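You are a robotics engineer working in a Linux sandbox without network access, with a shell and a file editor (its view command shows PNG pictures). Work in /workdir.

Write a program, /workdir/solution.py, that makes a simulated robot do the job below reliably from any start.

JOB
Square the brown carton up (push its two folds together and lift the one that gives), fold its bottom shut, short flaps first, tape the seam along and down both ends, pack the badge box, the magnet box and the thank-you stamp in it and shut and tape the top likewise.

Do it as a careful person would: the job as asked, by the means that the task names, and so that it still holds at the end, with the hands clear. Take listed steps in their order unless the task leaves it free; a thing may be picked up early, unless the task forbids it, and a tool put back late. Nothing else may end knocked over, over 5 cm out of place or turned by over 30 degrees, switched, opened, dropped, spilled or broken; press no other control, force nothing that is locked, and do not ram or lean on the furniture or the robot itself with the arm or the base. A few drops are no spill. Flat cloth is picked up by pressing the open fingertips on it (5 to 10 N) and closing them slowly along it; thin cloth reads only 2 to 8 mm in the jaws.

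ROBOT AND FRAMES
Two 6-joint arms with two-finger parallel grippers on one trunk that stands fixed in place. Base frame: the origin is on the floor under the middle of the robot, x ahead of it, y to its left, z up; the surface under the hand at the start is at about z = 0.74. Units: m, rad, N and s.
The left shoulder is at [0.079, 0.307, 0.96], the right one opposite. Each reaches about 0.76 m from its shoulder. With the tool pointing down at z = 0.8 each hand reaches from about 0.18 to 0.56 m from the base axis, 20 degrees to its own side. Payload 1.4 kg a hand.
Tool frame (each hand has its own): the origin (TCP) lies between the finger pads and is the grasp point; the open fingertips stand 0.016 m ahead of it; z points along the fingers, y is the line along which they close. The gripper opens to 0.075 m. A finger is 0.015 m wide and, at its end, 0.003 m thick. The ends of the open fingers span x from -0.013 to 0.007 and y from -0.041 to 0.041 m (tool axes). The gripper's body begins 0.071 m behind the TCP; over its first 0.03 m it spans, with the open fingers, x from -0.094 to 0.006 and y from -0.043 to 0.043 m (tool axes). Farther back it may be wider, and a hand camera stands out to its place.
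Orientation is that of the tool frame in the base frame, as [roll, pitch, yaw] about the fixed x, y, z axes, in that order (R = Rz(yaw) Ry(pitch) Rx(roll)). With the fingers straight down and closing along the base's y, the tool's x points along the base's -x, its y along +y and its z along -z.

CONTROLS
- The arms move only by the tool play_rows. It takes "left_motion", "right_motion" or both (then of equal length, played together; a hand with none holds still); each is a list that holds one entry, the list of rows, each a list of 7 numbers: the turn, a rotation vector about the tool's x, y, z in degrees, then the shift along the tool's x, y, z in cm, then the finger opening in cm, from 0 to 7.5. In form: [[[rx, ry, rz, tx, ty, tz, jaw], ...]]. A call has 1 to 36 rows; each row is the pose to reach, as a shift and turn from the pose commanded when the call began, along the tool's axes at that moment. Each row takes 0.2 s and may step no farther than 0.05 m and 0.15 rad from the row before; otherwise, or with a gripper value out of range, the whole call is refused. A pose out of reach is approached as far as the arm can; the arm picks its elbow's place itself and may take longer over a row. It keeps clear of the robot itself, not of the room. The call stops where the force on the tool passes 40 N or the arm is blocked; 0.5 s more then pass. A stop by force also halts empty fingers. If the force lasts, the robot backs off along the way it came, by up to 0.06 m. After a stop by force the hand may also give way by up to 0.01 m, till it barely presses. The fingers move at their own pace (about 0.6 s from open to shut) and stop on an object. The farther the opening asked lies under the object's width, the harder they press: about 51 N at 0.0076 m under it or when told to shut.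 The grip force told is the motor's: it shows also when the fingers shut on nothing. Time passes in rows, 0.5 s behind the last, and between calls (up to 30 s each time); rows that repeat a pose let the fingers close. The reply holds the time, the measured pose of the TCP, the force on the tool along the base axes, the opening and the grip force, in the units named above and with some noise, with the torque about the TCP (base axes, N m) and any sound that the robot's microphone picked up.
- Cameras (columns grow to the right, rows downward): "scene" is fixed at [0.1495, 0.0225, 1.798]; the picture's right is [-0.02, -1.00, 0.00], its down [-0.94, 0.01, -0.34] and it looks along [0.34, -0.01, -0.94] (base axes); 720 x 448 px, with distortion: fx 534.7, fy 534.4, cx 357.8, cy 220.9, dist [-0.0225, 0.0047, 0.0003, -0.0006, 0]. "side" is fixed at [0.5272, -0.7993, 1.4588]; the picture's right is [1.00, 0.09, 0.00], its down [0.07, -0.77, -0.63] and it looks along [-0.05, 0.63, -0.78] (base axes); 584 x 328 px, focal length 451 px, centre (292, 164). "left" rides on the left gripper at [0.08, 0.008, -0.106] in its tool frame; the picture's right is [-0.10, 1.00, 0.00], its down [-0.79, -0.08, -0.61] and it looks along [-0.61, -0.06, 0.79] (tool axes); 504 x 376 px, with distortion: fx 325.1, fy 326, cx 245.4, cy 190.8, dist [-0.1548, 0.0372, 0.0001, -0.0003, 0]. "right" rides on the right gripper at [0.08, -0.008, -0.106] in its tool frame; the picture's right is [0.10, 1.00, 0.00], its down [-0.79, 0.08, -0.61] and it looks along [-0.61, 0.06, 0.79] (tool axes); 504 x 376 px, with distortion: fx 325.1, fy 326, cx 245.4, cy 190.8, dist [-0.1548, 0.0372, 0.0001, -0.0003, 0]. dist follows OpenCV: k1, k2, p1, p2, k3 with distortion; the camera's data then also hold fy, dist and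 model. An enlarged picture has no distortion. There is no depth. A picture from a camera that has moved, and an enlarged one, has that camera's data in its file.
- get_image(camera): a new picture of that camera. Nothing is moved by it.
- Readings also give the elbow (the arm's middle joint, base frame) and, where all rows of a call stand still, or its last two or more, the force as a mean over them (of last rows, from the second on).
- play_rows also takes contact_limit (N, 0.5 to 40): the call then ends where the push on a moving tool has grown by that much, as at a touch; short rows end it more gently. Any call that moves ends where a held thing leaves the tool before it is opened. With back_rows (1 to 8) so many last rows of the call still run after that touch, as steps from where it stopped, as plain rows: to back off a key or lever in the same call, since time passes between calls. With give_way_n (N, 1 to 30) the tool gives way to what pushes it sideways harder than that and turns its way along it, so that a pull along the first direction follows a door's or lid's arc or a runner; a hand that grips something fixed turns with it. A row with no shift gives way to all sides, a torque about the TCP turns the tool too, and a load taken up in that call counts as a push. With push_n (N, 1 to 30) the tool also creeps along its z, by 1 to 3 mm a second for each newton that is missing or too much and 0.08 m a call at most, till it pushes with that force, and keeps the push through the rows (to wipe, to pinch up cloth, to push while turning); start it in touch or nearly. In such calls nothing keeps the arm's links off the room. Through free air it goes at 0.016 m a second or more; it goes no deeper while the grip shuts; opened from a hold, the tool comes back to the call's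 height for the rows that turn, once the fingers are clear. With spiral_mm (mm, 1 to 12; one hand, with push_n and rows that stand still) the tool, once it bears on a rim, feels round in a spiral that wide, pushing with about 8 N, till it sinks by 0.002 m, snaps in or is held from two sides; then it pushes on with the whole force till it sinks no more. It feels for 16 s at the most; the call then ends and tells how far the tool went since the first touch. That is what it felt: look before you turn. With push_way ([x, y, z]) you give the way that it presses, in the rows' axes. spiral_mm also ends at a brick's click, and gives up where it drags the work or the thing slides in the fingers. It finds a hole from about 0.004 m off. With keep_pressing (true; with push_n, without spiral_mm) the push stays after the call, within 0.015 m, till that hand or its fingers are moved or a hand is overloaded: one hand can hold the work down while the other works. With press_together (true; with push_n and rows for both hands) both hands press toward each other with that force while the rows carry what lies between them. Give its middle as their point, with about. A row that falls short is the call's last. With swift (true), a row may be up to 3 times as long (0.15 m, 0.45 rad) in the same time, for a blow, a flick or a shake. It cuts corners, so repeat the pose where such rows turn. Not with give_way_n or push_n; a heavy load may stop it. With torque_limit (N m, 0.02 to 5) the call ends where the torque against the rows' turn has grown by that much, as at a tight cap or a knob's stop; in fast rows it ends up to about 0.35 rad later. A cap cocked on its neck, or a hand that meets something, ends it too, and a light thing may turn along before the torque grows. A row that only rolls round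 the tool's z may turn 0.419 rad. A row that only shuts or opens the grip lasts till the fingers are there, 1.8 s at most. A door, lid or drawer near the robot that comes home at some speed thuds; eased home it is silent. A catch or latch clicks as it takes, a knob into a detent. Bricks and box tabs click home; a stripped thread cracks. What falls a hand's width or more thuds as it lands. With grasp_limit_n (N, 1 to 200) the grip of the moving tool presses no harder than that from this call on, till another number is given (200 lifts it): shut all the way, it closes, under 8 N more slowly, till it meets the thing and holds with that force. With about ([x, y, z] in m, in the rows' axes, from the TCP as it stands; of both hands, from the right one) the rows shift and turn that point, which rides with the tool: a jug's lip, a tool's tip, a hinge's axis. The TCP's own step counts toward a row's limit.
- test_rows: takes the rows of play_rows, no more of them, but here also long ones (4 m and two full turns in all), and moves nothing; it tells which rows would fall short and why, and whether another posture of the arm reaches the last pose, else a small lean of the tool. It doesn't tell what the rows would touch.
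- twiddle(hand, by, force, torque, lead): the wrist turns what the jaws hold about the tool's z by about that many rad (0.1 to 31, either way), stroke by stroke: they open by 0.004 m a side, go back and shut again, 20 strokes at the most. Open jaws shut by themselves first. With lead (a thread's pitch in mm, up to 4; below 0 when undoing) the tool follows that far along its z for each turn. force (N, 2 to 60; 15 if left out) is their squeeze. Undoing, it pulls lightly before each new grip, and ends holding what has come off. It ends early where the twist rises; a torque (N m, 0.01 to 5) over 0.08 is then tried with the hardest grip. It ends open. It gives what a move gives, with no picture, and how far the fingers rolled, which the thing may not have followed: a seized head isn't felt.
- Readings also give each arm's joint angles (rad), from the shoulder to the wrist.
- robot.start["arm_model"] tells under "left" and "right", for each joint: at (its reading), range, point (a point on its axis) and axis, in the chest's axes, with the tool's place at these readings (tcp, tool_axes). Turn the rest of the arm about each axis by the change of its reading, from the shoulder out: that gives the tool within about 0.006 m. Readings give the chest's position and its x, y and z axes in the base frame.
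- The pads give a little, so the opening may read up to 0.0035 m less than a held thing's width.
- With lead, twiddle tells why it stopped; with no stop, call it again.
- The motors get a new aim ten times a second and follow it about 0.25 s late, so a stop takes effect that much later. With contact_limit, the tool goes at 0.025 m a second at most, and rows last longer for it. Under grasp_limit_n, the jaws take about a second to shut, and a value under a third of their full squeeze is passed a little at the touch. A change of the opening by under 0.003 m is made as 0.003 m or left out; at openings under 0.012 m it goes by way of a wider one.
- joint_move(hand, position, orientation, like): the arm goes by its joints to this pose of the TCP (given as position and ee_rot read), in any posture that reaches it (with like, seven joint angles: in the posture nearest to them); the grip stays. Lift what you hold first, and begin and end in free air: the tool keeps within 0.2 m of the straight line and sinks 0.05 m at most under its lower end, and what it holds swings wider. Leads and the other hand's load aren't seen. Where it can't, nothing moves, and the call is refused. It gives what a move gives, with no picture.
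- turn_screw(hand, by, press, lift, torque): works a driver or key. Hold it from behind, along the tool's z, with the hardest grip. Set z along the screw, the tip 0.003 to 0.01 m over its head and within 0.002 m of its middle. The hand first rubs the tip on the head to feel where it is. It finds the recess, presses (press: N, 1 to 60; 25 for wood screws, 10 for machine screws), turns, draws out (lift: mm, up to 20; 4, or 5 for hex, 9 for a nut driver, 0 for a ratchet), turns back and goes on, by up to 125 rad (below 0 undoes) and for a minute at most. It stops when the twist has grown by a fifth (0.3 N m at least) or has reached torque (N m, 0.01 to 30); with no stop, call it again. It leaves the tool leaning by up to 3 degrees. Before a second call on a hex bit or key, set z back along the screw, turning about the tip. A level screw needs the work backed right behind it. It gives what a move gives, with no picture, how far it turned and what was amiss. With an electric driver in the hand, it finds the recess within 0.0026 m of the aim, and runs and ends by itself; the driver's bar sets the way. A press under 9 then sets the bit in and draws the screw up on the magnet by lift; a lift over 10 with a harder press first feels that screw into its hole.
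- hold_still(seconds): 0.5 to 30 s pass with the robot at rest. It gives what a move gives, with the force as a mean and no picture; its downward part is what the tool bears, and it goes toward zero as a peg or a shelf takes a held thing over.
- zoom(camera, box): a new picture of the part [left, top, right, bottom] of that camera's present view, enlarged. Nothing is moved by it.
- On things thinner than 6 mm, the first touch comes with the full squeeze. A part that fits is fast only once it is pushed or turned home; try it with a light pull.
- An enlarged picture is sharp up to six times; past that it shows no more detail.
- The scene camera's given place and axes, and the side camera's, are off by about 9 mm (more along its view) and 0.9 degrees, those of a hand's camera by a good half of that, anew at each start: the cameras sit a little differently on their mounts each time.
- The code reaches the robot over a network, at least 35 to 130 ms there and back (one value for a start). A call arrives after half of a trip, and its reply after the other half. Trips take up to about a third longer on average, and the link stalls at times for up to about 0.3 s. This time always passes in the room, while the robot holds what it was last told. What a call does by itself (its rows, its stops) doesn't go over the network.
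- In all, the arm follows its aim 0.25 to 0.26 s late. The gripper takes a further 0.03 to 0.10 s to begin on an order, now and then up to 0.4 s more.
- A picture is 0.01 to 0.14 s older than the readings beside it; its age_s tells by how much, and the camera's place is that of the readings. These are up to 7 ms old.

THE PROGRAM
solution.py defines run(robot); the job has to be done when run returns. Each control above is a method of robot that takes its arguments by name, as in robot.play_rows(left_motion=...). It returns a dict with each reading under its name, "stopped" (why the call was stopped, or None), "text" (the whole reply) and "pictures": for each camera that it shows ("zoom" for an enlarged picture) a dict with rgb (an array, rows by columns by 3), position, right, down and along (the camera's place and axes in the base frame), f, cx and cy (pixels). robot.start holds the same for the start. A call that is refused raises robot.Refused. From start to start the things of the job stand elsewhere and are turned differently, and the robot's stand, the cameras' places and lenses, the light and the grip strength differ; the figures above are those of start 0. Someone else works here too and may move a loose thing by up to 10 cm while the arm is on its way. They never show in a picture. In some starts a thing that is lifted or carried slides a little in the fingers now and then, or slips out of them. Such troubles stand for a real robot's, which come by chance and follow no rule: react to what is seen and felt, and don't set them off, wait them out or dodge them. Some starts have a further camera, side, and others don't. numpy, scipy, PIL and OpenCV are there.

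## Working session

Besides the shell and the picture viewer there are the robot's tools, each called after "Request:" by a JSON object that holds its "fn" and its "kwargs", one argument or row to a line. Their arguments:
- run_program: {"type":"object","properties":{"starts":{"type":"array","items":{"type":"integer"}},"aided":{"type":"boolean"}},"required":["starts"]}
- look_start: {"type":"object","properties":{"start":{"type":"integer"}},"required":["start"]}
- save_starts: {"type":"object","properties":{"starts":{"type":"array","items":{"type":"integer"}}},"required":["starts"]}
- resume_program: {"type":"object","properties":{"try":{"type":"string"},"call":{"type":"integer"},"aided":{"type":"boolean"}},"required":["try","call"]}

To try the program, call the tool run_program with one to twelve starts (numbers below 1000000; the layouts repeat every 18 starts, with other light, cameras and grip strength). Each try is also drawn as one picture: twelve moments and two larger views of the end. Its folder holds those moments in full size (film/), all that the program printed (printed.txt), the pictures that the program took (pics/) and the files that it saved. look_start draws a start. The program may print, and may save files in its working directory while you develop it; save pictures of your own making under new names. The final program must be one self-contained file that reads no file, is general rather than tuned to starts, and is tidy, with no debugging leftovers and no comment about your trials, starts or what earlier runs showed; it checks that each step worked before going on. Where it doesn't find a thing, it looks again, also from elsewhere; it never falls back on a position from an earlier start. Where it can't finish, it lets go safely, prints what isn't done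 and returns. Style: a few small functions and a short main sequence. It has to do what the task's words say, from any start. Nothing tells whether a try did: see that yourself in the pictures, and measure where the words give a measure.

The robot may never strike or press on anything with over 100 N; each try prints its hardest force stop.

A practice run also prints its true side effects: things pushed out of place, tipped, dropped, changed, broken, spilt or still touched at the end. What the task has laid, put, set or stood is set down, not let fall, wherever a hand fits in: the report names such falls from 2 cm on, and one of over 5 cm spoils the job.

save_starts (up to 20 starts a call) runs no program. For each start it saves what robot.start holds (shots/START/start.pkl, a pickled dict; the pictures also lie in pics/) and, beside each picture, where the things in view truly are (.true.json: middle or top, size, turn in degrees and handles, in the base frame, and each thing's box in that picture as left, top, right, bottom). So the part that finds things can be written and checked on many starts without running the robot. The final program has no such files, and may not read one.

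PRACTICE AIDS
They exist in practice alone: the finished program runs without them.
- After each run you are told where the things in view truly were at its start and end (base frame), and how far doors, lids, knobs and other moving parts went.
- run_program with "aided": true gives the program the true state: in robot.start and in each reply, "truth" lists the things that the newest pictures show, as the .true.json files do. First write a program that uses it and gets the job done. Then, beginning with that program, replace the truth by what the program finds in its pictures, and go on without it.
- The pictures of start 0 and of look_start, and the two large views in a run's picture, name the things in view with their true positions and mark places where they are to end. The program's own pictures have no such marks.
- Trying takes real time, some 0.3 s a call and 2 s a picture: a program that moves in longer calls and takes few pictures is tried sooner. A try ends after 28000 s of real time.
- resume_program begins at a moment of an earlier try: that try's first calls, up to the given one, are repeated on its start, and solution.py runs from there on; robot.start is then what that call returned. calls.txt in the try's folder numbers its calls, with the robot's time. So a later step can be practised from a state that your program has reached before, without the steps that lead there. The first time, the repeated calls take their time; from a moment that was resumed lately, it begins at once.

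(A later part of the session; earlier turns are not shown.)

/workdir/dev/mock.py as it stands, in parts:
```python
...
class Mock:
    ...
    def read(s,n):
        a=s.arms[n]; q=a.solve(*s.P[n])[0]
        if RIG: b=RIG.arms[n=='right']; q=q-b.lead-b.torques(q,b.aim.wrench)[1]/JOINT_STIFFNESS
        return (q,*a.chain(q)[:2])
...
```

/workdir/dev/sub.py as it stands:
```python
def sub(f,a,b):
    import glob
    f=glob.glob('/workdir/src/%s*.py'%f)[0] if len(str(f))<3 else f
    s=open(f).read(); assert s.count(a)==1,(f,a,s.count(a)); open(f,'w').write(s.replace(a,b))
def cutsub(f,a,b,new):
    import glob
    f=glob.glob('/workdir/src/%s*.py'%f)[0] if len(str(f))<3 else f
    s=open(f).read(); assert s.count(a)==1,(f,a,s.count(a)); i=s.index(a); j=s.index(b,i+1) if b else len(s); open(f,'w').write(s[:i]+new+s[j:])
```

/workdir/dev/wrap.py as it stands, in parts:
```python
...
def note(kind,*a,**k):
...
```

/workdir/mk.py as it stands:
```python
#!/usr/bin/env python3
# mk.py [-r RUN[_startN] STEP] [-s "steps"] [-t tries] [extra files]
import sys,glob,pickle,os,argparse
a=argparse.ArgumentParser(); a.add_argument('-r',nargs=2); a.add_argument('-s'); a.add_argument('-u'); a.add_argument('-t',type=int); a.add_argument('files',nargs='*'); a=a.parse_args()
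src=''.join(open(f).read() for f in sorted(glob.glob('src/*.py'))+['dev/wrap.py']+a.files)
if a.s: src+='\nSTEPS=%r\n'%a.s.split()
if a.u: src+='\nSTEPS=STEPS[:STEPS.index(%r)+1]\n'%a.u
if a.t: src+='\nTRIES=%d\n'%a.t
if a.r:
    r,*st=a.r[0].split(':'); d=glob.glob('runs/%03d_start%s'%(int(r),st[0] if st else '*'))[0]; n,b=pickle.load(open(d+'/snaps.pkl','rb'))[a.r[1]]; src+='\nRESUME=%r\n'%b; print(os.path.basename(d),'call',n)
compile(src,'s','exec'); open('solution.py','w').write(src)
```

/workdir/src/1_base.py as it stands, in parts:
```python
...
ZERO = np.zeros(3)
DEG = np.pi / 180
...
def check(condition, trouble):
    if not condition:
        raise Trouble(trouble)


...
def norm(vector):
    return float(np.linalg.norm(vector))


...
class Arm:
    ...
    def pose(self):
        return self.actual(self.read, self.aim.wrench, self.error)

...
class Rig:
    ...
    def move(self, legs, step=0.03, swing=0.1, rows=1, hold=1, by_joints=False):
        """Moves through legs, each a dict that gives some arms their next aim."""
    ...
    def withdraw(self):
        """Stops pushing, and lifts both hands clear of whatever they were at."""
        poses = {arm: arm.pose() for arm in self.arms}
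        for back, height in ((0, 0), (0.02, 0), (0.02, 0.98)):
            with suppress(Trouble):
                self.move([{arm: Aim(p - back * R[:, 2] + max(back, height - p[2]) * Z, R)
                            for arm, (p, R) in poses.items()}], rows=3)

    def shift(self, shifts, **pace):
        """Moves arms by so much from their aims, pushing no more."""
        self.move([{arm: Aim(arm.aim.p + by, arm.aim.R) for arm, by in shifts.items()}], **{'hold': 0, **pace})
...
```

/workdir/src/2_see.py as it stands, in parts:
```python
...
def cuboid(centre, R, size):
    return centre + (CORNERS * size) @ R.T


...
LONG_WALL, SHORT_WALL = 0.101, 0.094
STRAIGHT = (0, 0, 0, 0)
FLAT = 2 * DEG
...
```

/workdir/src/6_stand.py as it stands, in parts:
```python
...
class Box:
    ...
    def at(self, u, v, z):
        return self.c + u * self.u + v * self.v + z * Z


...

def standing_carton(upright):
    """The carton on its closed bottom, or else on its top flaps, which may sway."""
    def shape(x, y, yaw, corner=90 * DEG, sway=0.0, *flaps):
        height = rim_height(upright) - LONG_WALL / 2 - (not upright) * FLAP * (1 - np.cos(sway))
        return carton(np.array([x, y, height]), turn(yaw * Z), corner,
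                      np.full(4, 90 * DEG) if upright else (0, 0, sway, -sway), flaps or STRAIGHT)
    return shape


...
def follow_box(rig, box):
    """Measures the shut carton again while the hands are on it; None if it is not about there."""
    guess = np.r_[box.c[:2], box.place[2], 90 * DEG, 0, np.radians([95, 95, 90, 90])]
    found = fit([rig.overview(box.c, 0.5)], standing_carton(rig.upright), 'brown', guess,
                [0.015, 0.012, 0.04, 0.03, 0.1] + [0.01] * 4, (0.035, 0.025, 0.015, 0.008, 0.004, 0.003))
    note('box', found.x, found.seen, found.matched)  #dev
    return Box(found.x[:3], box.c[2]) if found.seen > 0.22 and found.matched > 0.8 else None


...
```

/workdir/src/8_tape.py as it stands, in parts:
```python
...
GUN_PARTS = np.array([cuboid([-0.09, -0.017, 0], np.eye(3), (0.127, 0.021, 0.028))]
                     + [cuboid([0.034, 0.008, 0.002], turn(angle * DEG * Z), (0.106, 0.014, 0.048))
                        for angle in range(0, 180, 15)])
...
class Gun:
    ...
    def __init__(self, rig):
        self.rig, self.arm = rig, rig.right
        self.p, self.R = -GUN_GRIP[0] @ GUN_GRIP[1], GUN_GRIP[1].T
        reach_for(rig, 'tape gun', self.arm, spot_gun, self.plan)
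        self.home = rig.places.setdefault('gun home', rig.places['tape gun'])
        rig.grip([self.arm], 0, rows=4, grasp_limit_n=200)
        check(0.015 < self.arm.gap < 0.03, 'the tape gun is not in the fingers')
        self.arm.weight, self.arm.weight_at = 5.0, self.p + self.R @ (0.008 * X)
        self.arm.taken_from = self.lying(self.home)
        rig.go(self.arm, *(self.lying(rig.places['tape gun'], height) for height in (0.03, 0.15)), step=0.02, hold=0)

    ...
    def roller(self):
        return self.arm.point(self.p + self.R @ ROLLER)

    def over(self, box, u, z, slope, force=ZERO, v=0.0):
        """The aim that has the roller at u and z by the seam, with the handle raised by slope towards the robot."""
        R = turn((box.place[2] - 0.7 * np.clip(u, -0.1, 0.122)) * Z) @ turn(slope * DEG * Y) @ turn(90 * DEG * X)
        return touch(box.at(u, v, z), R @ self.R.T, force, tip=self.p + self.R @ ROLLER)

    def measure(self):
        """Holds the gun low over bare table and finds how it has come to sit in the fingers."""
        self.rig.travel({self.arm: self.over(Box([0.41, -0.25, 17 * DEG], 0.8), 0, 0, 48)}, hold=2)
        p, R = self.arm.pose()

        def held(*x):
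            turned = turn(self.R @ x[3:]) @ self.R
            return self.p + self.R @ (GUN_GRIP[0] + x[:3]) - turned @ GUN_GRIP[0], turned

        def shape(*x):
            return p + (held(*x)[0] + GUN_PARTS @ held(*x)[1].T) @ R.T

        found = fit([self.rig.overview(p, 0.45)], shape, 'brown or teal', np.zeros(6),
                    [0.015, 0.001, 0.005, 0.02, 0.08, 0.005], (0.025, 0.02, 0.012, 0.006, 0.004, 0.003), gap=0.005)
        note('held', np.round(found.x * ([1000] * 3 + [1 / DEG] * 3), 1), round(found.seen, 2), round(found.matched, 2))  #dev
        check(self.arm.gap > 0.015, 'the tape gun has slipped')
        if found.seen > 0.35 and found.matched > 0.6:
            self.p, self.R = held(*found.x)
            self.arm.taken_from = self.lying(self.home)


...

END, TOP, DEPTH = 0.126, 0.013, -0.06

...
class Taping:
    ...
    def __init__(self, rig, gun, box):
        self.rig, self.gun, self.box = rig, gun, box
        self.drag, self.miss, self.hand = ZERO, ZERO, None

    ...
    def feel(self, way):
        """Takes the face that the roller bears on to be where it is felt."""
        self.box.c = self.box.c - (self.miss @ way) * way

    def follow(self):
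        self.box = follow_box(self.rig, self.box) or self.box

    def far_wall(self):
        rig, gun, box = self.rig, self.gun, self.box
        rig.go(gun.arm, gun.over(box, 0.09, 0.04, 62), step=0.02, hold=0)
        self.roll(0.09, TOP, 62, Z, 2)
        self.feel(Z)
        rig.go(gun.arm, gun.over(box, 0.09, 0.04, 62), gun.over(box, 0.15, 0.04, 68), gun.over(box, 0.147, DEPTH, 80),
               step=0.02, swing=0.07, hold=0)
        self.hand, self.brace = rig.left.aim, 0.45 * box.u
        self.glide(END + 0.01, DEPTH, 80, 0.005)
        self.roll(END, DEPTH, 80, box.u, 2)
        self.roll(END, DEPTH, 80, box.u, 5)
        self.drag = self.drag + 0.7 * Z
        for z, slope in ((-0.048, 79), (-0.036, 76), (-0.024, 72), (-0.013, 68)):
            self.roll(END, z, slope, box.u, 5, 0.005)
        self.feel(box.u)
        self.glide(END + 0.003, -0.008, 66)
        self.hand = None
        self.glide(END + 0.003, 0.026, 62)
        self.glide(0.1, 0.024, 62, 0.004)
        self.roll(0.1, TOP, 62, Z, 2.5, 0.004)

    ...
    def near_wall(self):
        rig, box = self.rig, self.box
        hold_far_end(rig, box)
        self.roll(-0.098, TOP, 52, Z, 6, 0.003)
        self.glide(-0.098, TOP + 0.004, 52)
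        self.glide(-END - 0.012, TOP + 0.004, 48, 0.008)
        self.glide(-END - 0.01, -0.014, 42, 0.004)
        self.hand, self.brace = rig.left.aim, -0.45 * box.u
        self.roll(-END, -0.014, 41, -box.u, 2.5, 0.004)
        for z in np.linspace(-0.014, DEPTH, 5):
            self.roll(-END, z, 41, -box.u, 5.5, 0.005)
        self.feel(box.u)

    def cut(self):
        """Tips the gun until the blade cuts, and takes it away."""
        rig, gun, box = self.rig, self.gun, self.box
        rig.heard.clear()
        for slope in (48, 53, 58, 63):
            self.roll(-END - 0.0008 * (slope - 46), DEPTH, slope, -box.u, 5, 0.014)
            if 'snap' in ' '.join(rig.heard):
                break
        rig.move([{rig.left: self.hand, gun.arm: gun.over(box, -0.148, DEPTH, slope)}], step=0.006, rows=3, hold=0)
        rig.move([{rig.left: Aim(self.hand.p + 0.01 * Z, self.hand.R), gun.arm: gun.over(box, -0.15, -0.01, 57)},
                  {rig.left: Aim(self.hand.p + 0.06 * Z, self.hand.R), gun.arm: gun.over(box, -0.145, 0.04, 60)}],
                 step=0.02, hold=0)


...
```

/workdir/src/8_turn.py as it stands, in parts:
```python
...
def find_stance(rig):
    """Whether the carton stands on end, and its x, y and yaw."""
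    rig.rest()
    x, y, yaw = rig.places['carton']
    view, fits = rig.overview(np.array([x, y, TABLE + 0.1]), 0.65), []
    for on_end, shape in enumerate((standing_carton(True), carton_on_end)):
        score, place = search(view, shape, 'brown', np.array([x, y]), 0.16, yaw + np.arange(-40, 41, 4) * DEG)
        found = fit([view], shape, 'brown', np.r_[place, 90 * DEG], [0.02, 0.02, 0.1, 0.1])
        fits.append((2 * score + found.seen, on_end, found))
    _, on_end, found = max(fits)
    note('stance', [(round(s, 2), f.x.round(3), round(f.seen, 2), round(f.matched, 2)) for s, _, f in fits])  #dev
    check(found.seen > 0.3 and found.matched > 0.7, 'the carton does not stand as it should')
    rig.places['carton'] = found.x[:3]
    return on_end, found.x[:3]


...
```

View /workdir/v/m.png

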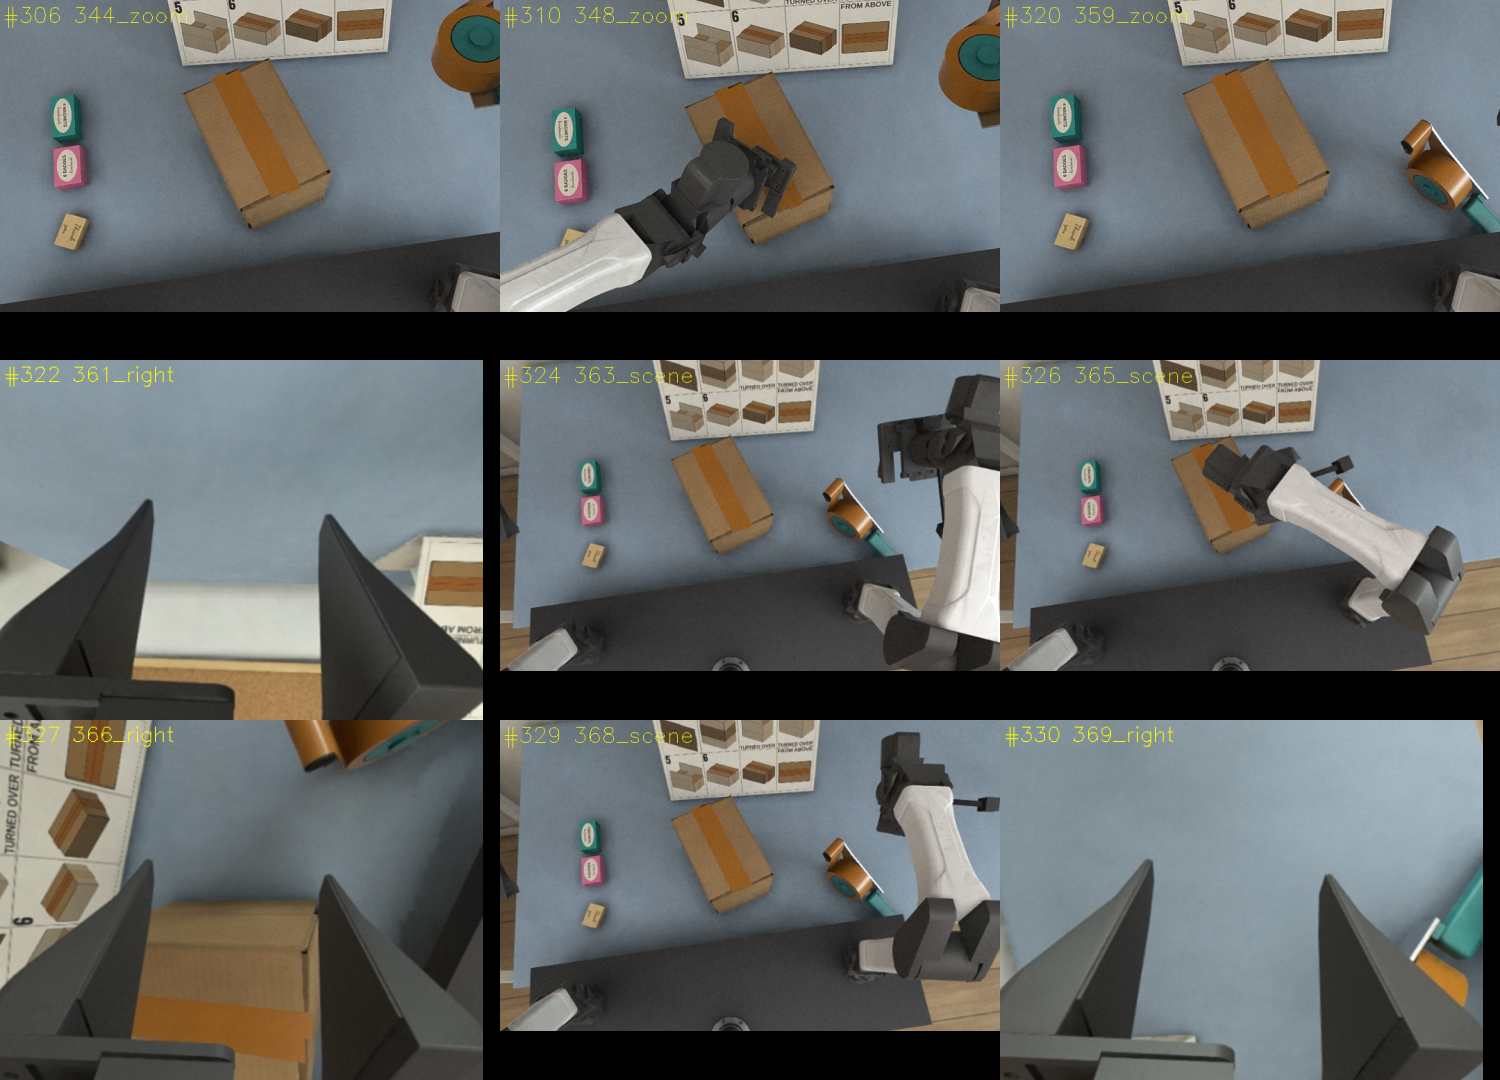

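```bash
cd /workdir && for d in runs/*; do if [ -f $d/log.txt ]; then grep -h "left the tool" $d/log.txt | grep "^#" | cut -c1-100 | sed "s|^|$(basename $d) |"; fi; done; ls runs | wc -l; ls runs | sed 's/.*_//' | sort | uniq -c | sort -rn | head -30; grep -h "== end\|== FAILED" runs/09[0-4]*/log.txt | wc -l; cat runs/094_start17/calls.txt | sed -n '345,352p' | cut -c1-300
```

```text
055_start0 #101 141s set_aside |l[601 32 806] e[91 -296 2]52d F[-1 0 0] g22 C[454 -277 746] el0 az89 W2 B0/0/0/
073_start5 #143 237s fold_short_flaps |l[460 11 877] e[6 9 -10]2d F[1 0 0] g12 |r[260 -65 884] e[-15 -8 -3]4d F
074_start5 #142 237s fold_short_flaps |l[459 12 876] e[6 9 -11]2d F[0 1 0] g12 |r[260 -65 884] e[-15 -7 -4]4d F
088_start5 #352 602s fold_short_flaps |l[485 -6 805] e[7 7 -10]2d F[0 0 -1] g12 |r[287 -85 813] e[-14 -6 -3]4d 
088_start5 #356 606s fold_short_flaps |l[486 -6 804] e[0 -1 0]0d F[0 1 -1] g12 |r[285 -84 812] e[-1 1 0]0d F[-1
090_start0 #85 99s set_aside |l[585 78 797] e[92 -250 -10]45d F[2 0 -1] g25 C[454 -276 746] el0 az89 W2 B0/0/0/
090_start1 #202 327s fold_short_flaps |l[452 10 878] e[8 7 -9]3d F[1 0 0] g14 |r[253 -64 884] e[-13 -7 -4]3d F[
090_start1 #452 736s fold_short_flaps |l[484 -1 805] e[8 8 -10]2d F[0 0 0] g13 |r[286 -80 812] e[-13 -5 -3]4d F
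090_start1 #456 740s fold_short_flaps |l[485 -2 805] e[1 -1 0]0d F[1 0 -1] g12 |r[285 -79 812] e[0 2 0]0d F[0 0
090_start17 #159 249s fold_short_flaps |l[456 5 876] e[5 7 -12]2d F[1 1 0] g11 |r[255 -73 882] e[-16 -12 -6]5d F
090_start17 #243 385s lay_tape |r[402 -577 856] e[21 -17 -51]7d F[0 0 -2] g0 C[362 -34 866] el-90 az17 W87 B97/9
093_start4 #150 237s fold_short_flaps |l[447 8 876] e[10 8 -12]3d F[1 0 0] g12 |r[248 -71 883] e[-11 -10 -4]4d 
094_start0 #85 101s set_aside |l[594 51 784] e[83 -278 -23]51d F[0 -1 0] g18 C[455 -277 746] el0 az89 W2 B0/0/0
094_start0 #157 259s fold_short_flaps |l[461 10 877] e[12 10 -10]2d F[0 1 0] g14 |r[261 -71 882] e[-10 -11 -5]3
094_start0 #390 649s fold_short_flaps |l[481 3 807] e[9 3 -9]1d F[1 0 -1] g14 |r[279 -69 812] e[-15 -5 -4]4d F[
094_start17 #69 63s set_aside |l[285 290 793] e[5 -36 -1]4d F[2 -1 -1] g25  stopped:stopped in row 9 (left hand)
094_start17 #176 273s fold_short_flaps |l[454 5 877] e[7 8 -10]2d F[2 0 0] g13 |r[255 -72 884] e[-13 -11 -4]5d F
094_start17 #180 277s fold_short_flaps |l[455 6 877] e[1 0 0]0d F[1 0 -1] g12 |r[253 -72 883] e[0 1 0]0d F[-1 -1
094_start17 #311 485s measure |l[325 -52 930] e[1 1 7]1d F[1 0 2] g74 |r[303 -320 993] e[-12 -50 42]57d F[0 0 1]
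094_start2 #138 218s fold_short_flaps |l[465 12 878] e[11 7 -9]3d F[1 1 0] g12 |r[263 -62 883] e[-12 -7 -4]4d F
094_start2 #531 857s fold_short_flaps |l[476 5 803] e[7 5 -12]3d F[1 0 -2] g12 |r[277 -77 814] e[-16 -7 -2]4d F
094_start3 #153 243s fold_short_flaps |l[453 4 876] e[7 7 -11]2d F[0 1 0] g12 |r[256 -69 883] e[-11 -7 -4]3d F[
094_start3 #157 247s fold_short_flaps |l[455 5 876] e[1 0 0]0d F[1 -1 -1] g12 |r[254 -68 883] e[-1 1 1]0d F[0 0
094_start3 #500 799s fold_short_flaps |l[478 -9 805] e[6 2 -11]2d F[0 -1 -1] g12 |r[282 -83 812] e[-13 -7 -3]4d
094_start6 #474 753s fold_short_flaps |l[480 3 803] e[8 9 -12]3d F[1 0 -1] g12 |r[280 -80 813] e[-15 -6 -3]4d F
094_start6 #724 1143s __init__ |r[333 -629 909] e[10 -6 3]3d F[0 0 -1] g0 C[385 -37 792] el90 az19 W87 B90/90/9
094_start7 #69 64s set_aside |l[279 326 800] e[-1 1 -1]0d F[1 -1 0] g24  stopped:stopped in row 10 (left hand):
114
     51 start1
     36 start5
      5 start17
      4 start4
      4 start2
      4 start0
      3 start3
      3 start14
      1 start7
      1 start6
      1 start13
      1 start12
15
345 525.8 s get_image
346 528.3 s play_rows
347 528.3 s get_image
348 528.4 s get_image
349 533.0 s play_rows
350 533.1 s get_image
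351 533.2 s get_image
352 534.4 s play_rows
```

```bash
cd /workdir && grep -A28 "^#722 " runs/094_start6/log.txt | sed 's/ C\[.*T[-0-9\/?]*//' | cut -c1-170; echo; grep -A25 "^#240 " runs/090_start17/log.txt | sed 's/ C\[.*T[-0-9\/?]*//' | cut -c1-170; for r in 094_start0 094_start6 094_start7 094_start17 090_start0 090_start17 094_start2 094_start3 090_start1 090_start2 090_start3 090_start4; do echo $r $(grep -E "^#[0-9]+ [0-9]+s (take|__init__) |left the tool" runs/$r/log.txt | grep -v fold_short | awk '{printf "%s%s ", $3=="__init__"?"G":($3=="take"?"i":""), /left the tool/?"!SLIP":""}'); done; printf 'def run(robot):\n    robot.hold_still(seconds=0.5)\n' > solution.py
```

```text
#722 1138s reach_for |r[322 -620 755] e[-1 2 -1]0d F[-1 -1 2] g75
#723 1140s __init__ |r[322 -621 754] e[-2 1 -2]0d F[-1 1 3] g22
#724 1143s __init__ |r[333 -629 909] e[10 -6 3]3d F[0 0 -1] g0 stopped:stopped in row 10 (right hand): the held thing left the tool; the commanded pose is now the measure
#725 1144s __init__ |r[338 -627 913] e[4 1 3]2d F[0 -1 -2] g0
  TROUBLE tape stopped in row 10 (right hand): the held thing left the tool; the commanded pose is now the measured one
#726 1145s let_go |r[340 -629 915] e[7 -1 5]2d F[0 -1 -1] g0
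#727 1146s let_go |r[343 -630 917] e[9 -2 7]3d F[2 -1 -1] g10
#728 1148s withdraw |r[342 -631 917] e[-1 -1 0]0d F[0 0 -1] g10
#729 1149s withdraw |l[285 389 1087] e[8 4 -4]0d F[0 -1 -2] g10 |r[330 -631 950] e[0 1 -2]0d F[0 1 -1] g10
#730 1151s withdraw |l[284 389 1087] e[7 4 -4]0d F[-1 -2 -3] g10 |r[331 -631 980] e[1 1 -3]0d F[1 0 -1] g10
#731 1152s back_off |r[331 -630 980] e[1 1 -3]0d F[1 0 -2] g10
#732 1153s back_off
#733 pic scene find_box
  box [385 -37] [19 93 0 95 95 47 52] 0.98 0.98 true
#734 1156s reach_for |r[262 -630 833] e[-4 1 -5]1d F[0 0 1] g75
#735 pic right reach_for
  item tape gun [349 -634] err [-2 0] 2
#736 1157s reach_for |r[264 -690 838] e[-2 -1 1]1d F[-1 4 0] g75
#737 pic right reach_for
  item tape gun [348 -637] err [-4 -2] 0
#738 1159s reach_for |r[314 -668 755] e[-2 0 -1]0d F[0 0 2] g75
#739 1161s __init__ |r[314 -668 755] e[-2 0 -1]0d F[0 0 3] g22
#740 1164s __init__ |r[317 -670 902] e[1 -3 -4]0d F[0 -1 -5] g22
#741 1166s rest
#742 pic scene find_box
  box [385 -37] [19 93 0 95 95 46 52] 0.98 0.98 true
#743 1170s hold_flaps |l[343 -49 931] e[-4 1 -4]1d F[-2 3 -1] g75
#744 1172s hold_flaps |l[345 -50 894] e[-2 0 -1]0d F[1 0 0] g75
#745 1177s hold_flaps |l[340 -41 843] e[-6 9 -7]2d F[-1 -1 19] g75

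#240 pic right reach_for
  item tape gun [423 -548] err [5 2] 1
#241 382s reach_for |r[377 -556 753] e[-3 3 -3]1d F[0 -1 1] g74
#242 383s __init__ |r[378 -557 753] e[-2 3 -3]1d F[-1 0 3] g22
#243 385s lay_tape |r[402 -577 856] e[21 -17 -51]7d F[0 0 -2] g0 stopped:stopped in row 6 (right hand): the held thing left the tool; the commanded pose is now the measur
#244 386s lay_tape |r[410 -583 862] e[8 -5 5]3d F[-1 -1 -2] g0
#245 387s withdraw |r[426 -592 876] e[15 -9 13]5d F[0 0 -1] g0
#246 389s withdraw |l[282 382 1077] e[5 1 -10]2d F[0 -1 -2] g75 |r[420 -592 925] e[22 -11 27]8d F[0 0 -1] g0
#247 390s withdraw |l[281 381 1077] e[5 1 -10]2d F[0 -1 -3] g75 |r[416 -590 1019] e[18 -10 34]9d F[1 0 -2] g0
#248 391s put_back |l[282 381 1077] e[5 1 -10]2d F[-1 -1 -3] g75 |r[396 -567 927] e[15 -7 20]5d F[0 0 1] g0
#249 394s put_back |l[282 381 1077] e[5 1 -10]2d F[-1 -1 -1] g75 |r[400 -571 806] e[19 -11 19]6d F[0 0 1] g0
#250 395s put_back |l[282 381 1077] e[5 1 -9]2d F[-1 -1 -3] g75 |r[401 -572 780] e[20 -12 21]6d F[0 0 1] g0
#251 396s put_back |l[282 382 1077] e[5 1 -9]2d F[-1 -1 -2] g75 |r[385 -565 757] e[5 -6 1]2d F[1 0 1] g0
#252 398s let_go |l[282 382 1077] e[5 1 -9]2d F[0 -1 -2] g75 |r[385 -561 756] e[4 -2 0]1d F[1 0 1] g50
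#253 399s let_go |l[282 382 1078] e[5 1 -9]2d F[-1 -1 -2] g75 |r[388 -564 838] e[8 -5 1]2d F[1 1 -2] g50
  TROUBLE tape stopped in row 6 (right hand): the held thing left the tool; the commanded pose is now the measured one
#254 400s back_off |l[282 382 1078] e[5 1 -9]2d F[-1 -1 -2] g75 |r[383 -560 835] e[3 0 0]1d F[1 0 -1] g74
#255 402s withdraw |l[287 382 1069] e[6 0 -9]2d F[0 -1 2] g75 |r[383 -559 833] e[1 1 -2]0d F[-2 2 -1] g74
#256 403s withdraw |l[290 389 1110] e[16 7 -6]2d F[-1 -2 -3] g75 |r[373 -559 869] e[1 0 -2]0d F[1 0 -1] g74
#257 405s withdraw |l[289 389 1110] e[15 7 -6]2d F[-1 -1 -2] g75 |r[373 -558 984] e[1 0 0]1d F[0 0 -1] g74
#258 406s back_off |r[372 -557 983] e[0 1 0]0d F[1 0 -2] g74
#259 407s back_off
#260 409s reach_for |r[320 -547 833] e[-3 5 -5]2d F[0 0 2] g74
#261 pic right reach_for
  item tape gun [425 -586] err [3 3] 2
#262 410s reach_for |r[329 -611 837] e[1 -1 0]0d F[-2 3 0] g74
094_start0 i i i !SLIP !SLIP i G G i i i G G G G G G
094_start6 i i i G G G G i i i G G G G G G!SLIP G !SLIP G G
094_start7 i !SLIP !SLIP i i i G G
094_start17 i !SLIP !SLIP i i i G G G G !SLIP !SLIP
090_start0 i i i !SLIP !SLIP i G G G
090_start17 i i i G !SLIP !SLIP G G
094_start2 i i i G G G G G G i i i G G G G
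094_start3 i i i G G G G i i i G G
090_start1 i i i G i i i i G
090_start2 i i i G G G
090_start3 i i i
090_start4 i i i
```

Request:
{"fn": "resume_program", "kwargs": {
  "try": "094_start17",
  "call": 319,
  "aided": true
}}

```text
start 17: the program ran to its end; ended at 497 s after 1 calls; force stops 0; side effects: none; picture: runs/097_start17/film.png
truly, at the start (base frame, m): badge box middle [0.206, 0.041, 0.755], turned -30.0 degrees; brown carton inside top [0.273, -0.254, 0.818], turned -11.0 degrees; magnet box middle [0.327, 0.009, 0.757], turned 89.0 degrees; thank-you stamp middle [0.327, 0.112, 0.752], turned 128.0 degrees; brown carton left top flap middle [0.263, -0.12, 0.748], turned to 0.0 degrees (shut 90.0, open 0.0); brown carton front top flap middle [0.298, -0.123, 0.742], turned to 0.0 degrees (shut 90.0, open 0.0); brown carton left bottom flap middle [0.231, -0.287, 0.748], turned to 0.0 degrees (shut 90.0, open 0.0); brown carton front bottom flap middle [0.265, -0.298, 0.742], turned to 0.0 degrees (shut 90.0, open 0.0); brown carton left wall middle [0.247, -0.204, 0.748], turned to 2.0 degrees (shut 90.0, open 0.0); brown carton back bottom flap middle [0.412, -0.326, 0.751], turned to 0.0 degrees (shut 90.0, open 0.0); brown carton back top flap middle [0.446, -0.151, 0.751], turned to 0.0 degrees (shut 90.0, open 0.0); brown carton back wall middle [0.429, -0.238, 0.751], turned to 178.0 degrees (shut 90.0, open 0.0); brown carton right bottom flap middle [0.447, -0.328, 0.744], turned to -0.0 degrees (shut 90.0, open 0.0); teal tape gun middle [0.433, -0.545, 0.769], turned -8.0 degrees; leaflet middle [0.68, -0.115, 0.873], turned -94.0 degrees
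truly, at the end (base frame, m): brown carton middle [0.348, 0.04, 0.866], turned -161.0 degrees; badge box middle [0.411, 0.33, 0.755], turned 1.0 degrees; brown carton inside top [0.373, -0.033, 0.911], turned -161.0 degrees; magnet box middle [0.511, 0.334, 0.757], turned -179.0 degrees; thank-you stamp middle [0.285, 0.33, 0.752], turned 156.0 degrees; teal tape gun middle [0.247, -0.371, 0.789], turned 39.0 degrees; brown carton back wall middle [0.391, -0.108, 0.866], turned to 92.6 degrees (shut 90.0, open 0.0); brown carton back bottom flap middle [0.379, -0.071, 0.917], turned to 90.5 degrees (shut 90.0, open 0.0); brown carton right bottom flap middle [0.3, -0.059, 0.909], turned to 96.3 degrees (shut 90.0, open 0.0); brown carton right wall middle [0.264, -0.069, 0.866], turned to 87.4 degrees (shut 90.0, open 0.0); brown carton back top flap middle [0.391, -0.107, 0.778], turned to 0.3 degrees (shut 90.0, open 0.0); brown carton front bottom flap middle [0.36, 0.004, 0.917], turned to 90.5 degrees (shut 90.0, open 0.0); brown carton right top flap middle [0.264, -0.069, 0.782], turned to -0.0 degrees (shut 90.0, open 0.0); brown carton left bottom flap middle [0.439, -0.009, 0.907], turned to 99.0 degrees (shut 90.0, open 0.0)
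truly, parts that move: brown carton left top flap turns from 90 (shut) to 0 (open) degrees: 0 at the start, 0 to 0.4 on the way, 0.3 at the end; brown carton front top flap turns from 90 (shut) to 0 (open) degrees: 0 at the start, -1 to 3.5 on the way, 0.8 at the end; brown carton left bottom flap turns from 90 (shut) to 0 (open) degrees: 0 at the start, 0 to 167.6 on the way, 99 at the end; brown carton front bottom flap turns from 90 (shut) to 0 (open) degrees: 0 at the start, 0 to 90.6 on the way, 90.5 at the end; brown carton left wall turns from 90 (shut) to 0 (open) degrees: 2 at the start, 2 to 135 on the way, 87.4 at the end; brown carton back bottom flap turns from 90 (shut) to 0 (open) degrees: 0 at the start, -21.7 to 90.5 on the way, 90.5 at the end; brown carton back top flap turns from 90 (shut) to 0 (open) degrees: 0 at the start, -0.5 to 4.6 on the way, 0.3 at the end; brown carton back wall turns from 90 (shut) to 0 (open) degrees: 178 at the start, 45 to 178 on the way, 92.6 at the end
```

```bash
cd /workdir && cat > /tmp/e.py <<'E'
exec(open('dev/sub.py').read())
T='/workdir/src/8_tape.py'
sub(T,"""        self.arm.weight, self.arm.weight_at = 5.0,""","""        self.p = self.p + (self.arm.aim.p - self.arm.pose()[0]) @ self.arm.aim.R * [1, 0, 1]
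        self.arm.weight, self.arm.weight_at = 5.0,""")
sub(T,"[0.015, 0.001, 0.005, 0.02, 0.08, 0.005]","[0.005, 0.004, 0.005, 0.02, 0.08, 0.02]")
sub(T,"self.p, self.R = held(*found.x)","self.p, self.R = held(*found.x * [0, 0, 1, 0, 1, 0])")
sub(T,"cuboid([0.034, 0.008, 0.002]","cuboid([0.034, 0.008, 0]")
cutsub(T,"        self.drag, self.miss, self.hand = ZERO, ZERO, None","    def follow(self):",'''        self.drag, self.hand = ZERO, None

    def roll(self, u, z, slope, normal=ZERO, force=0.0, tolerance=0.008):
        """Rolls on to u and z, pressing on the face with this normal, which is then taken to be where it is felt."""
        rig, box = self.rig, self.box
        for _ in range(5):
            self.drag = self.drag - (self.drag @ normal) * normal
            leg = {rig.right: self.gun.over(box, u, z, slope, self.drag - force * normal)}
            if self.hand:
                leg[rig.left] = self.hand._replace(wrench=self.hand.wrench + np.r_[force * self.brace, ZERO])
            rig.move([leg], step=0.006 if force else 0.012, swing=0.05, rows=2)
            check(rig.right.gap > 0.015, 'the tape gun has slipped')
            note('gun', self.gun, box, round(1000 * u), round(1000 * z), round(force, 1), np.round([box.u, box.v, Z] @ self.drag, 1))  #dev
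            miss = box.at(u, 0, z) - self.gun.roller()
            beyond = miss @ normal
            stray = miss - beyond * normal
            check(abs(beyond) < 0.03, 'the roller does not bear on the carton')
            box.c = box.c - beyond * normal
            if abs(beyond) < 0.003:
                self.drag = np.clip(self.drag + 60 * stray, -2, 2)
            if norm(stray) < tolerance:
                break
        check(norm(stray) < 0.015, 'the roller does not follow the carton')

    def glide(self, u, z, slope, tolerance=0.012):
        self.drag = 0.5 * self.drag
        self.roll(u, z, slope, tolerance=tolerance)

''')
s=open(T).read()
s=s.replace("        self.feel(Z)\n","").replace("        self.feel(box.u)\n","")
open(T,'w').write(s)
sub(T,"END, TOP, DEPTH = 0.126, 0.013, -0.06","END, TOP, DEPTH = 0.126, 0.013, -0.064")
sub(T,"((-0.048, 79), (-0.036, 76), (-0.024, 72), (-0.013, 68))","((-0.051, 79), (-0.038, 76), (-0.025, 72), (-0.013, 68))")
sub(T,"self.glide(-END - 0.01, -0.014, 42, 0.004)","self.glide(-END - 0.01, -0.017, 42, 0.004)")
sub(T,"self.roll(-END, -0.014, 41, -box.u, 2.5, 0.004)","self.roll(-END, -0.017, 41, -box.u, 2.5, 0.004)")
sub(T,"np.linspace(-0.014, DEPTH, 5)","np.linspace(-0.017, DEPTH, 5)")
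U='/workdir/src/8_turn.py'
sub(U,"""    for on_end, shape in enumerate((standing_carton(True), carton_on_end)):
""","""    flaps = np.radians(STRAIGHT if rig.upright else SHUT)
    for on_end, shape in enumerate((lambda x, y, yaw, corner=90 * DEG: standing_carton(rig.upright)(x, y, yaw, corner, 0, *flaps),
                                    carton_on_end)):
""")
E
python3 /tmp/e.py; git -C /workdir status 2>/dev/null | head -2; cat dev/walls.py; python3 dev/walls.py n 94 | cut -c1-250
```

```text
import re,sys,glob,numpy as np
for f in sorted(sum((glob.glob('runs/%03d_start*/log.txt'%int(r)) for r in sys.argv[2:]),[])):
    L=open(f).read().split('\n'); s=''; last=None
    for i,l in enumerate(L):
        m=re.match(r'  gun (\S+) (\S+) (\S+) .*roller true \[(.*?)\] read \[(.*?)\] al (\d+)',l)
        if m and float(m[3])>0 and (int(m[1])<=-126 if sys.argv[1]=='n' else int(m[1])==126):
            T=m[4].split(); h=L[i-1][L[i-1].index('heard'):] if 'heard' in L[i-1] else ''; F=re.findall(r'F\[(.*?)\]',L[i-1])[-1].split()
            C=re.search(r'C\[(.*?)\] el(\S+)',L[i-1])
            if not s: s=f"{f[5:-8]} {'top' if int(C[2])>0 else 'bot'} v{T[1]} Ru{m[5].split()[0]} x{C[1].split()[0]}:"
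            t=f" {T[2]}"+('r' if 'rip' in h else '')+('S' if 'snap' in h else '')
            if t!=last: s+=t
            last=t; end=C[1].split()[0]
        if (l.startswith('  bare') or 'TROUBLE' in l) and s: print(s,'x'+end,l[:30]); s=''
094_start0 bot v1 Ru-123 x359: -7 -9r -13 -19r -18 -20 -19 -38 -37 -37r -37 -41 -42 -53 -52 -64S x359   bare [0. 0. 0.]
094_start0 top v2 Ru-125 x390: -11 -13r -22r -33 -45r -57rS -64rS x390   bare [0.138 0.    0.   ]
094_start0 top v5 Ru-126 x384: -11r -12 -21r -35 -47r -58rS -62 -58 -55 -51 x389   TROUBLE tape the roller does
094_start0 top v-3 Ru-125 x382: -12 -12r -21r -35 -44r -57rS -64r -60S x382   bare [0. 0. 0.]
094_start2 bot v-9 Ru-121 x357: -11r -11 -9 -11 -13 -15 -18 -32 -31 -39 -50 -49 -50 -66S x357   bare [0.    0.    0.022]
094_start2 bot v-12 Ru-121 x357: -9 -8 -7r -10 -12 -14 -18 -29 -28 -26 -37 -36 -37r -37 -47 -46 -48 -48r -47 -65S x357   bare [0. 0. 0.]
094_start3 bot v-3 Ru-121 x351: -3 -5 -7r -11 -12 -13 -14 -26 -28 -25 -34 -36 -45 -47 -54S x351   bare [0.   0.   0.03]
094_start3 bot v-4 Ru-121 x351: -7 -9r -13 -14 -26 -35 -36 -46 -48 -47r -55S x351   bare [0. 0. 0.]
094_start3 top v-7 Ru-121 x376: -5 -6r -16 -26r -39r -50 -52rS -56 -55S x376   bare [0. 0. 0.]
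094_start6 bot v0 Ru-122 x353: -9 -11r -15 -18 -19 -20 -21 -33 -45 -56 -65S x353   bare [0.   0.   0.02]
094_start6 bot v-6 Ru-122 x351: -14 -13 -13r -13 -14 -17 -20r -36 -37 -35 -33 -38 -40 -53 -65S x351   bare [0.    0.    0.002]
094_start6 top v6 Ru-124 x391: -10 -12 -23 -33 -45 -58 -63 -60 -54 -53 x391   bare [0.206 0.034 0.036]
094_start6 top v-1 Ru-124 x383: -12 -14r -23r -35 -45r -59rS -61 -58 -55 -52 -50 -51 x388   TROUBLE tape the roller does
094_start6 top v-2 Ru-124 x384: -11r -14 -23r -33 -47r -57rS -61 -58 -56 -52 x389   bare [0.14  0.036 0.   ]
094_start7 bot v-10 Ru-129 x357: -11 -12r -18 -28r -29 -30 -44r -59 -65S x357   bare [0. 0. 0.]
```

```bash
cd /workdir && cat > /tmp/e.py <<'E'
exec(open('dev/sub.py').read())
T='/workdir/src/8_tape.py'; U='/workdir/src/8_turn.py'
cutsub(U,"    flaps = np.radians(STRAIGHT if","        score, place = search","""    standing = standing_carton(rig.upright, STRAIGHT if rig.upright else SHUT)
    for on_end, shape in enumerate((standing, carton_on_end)):
""")
sub(2,"STRAIGHT = (0, 0, 0, 0)","STRAIGHT, SHUT = np.zeros(4), np.radians([95, 95, 90, 90])")
sub(6,"def standing_carton(upright):","def standing_carton(upright, usual=STRAIGHT):")
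sub(6,"flaps or STRAIGHT)","flaps or usual)")
sub(6,"90 * DEG, 0, np.radians([95, 95, 90, 90])]","90 * DEG, 0, SHUT]")
sub(T,"""        for slope in (48, 53, 58, 63):
            self.roll(-END - 0.0008 * (slope - 46), DEPTH, slope, -box.u, 5, 0.014)
            if 'snap' in ' '.join(rig.heard):
                break
""","""        with suppress(Trouble):
            for slope in (48, 53, 58, 63):
                self.roll(-END - 0.0008 * (slope - 46), DEPTH, slope, -box.u, 5, 0.014)
                if 'snap' in ' '.join(rig.heard):
                    break
""")
E
python3 /tmp/e.py; ./mk.py -r 94:6 tape -u turn_over -t 2
```

```text
094_start6 call 175
```

```bash
cd /workdir && ./mk.py && python3 -c "exec(open('solution.py').read()); print('ok')" && rm -f log.txt
```

```text
ok
```

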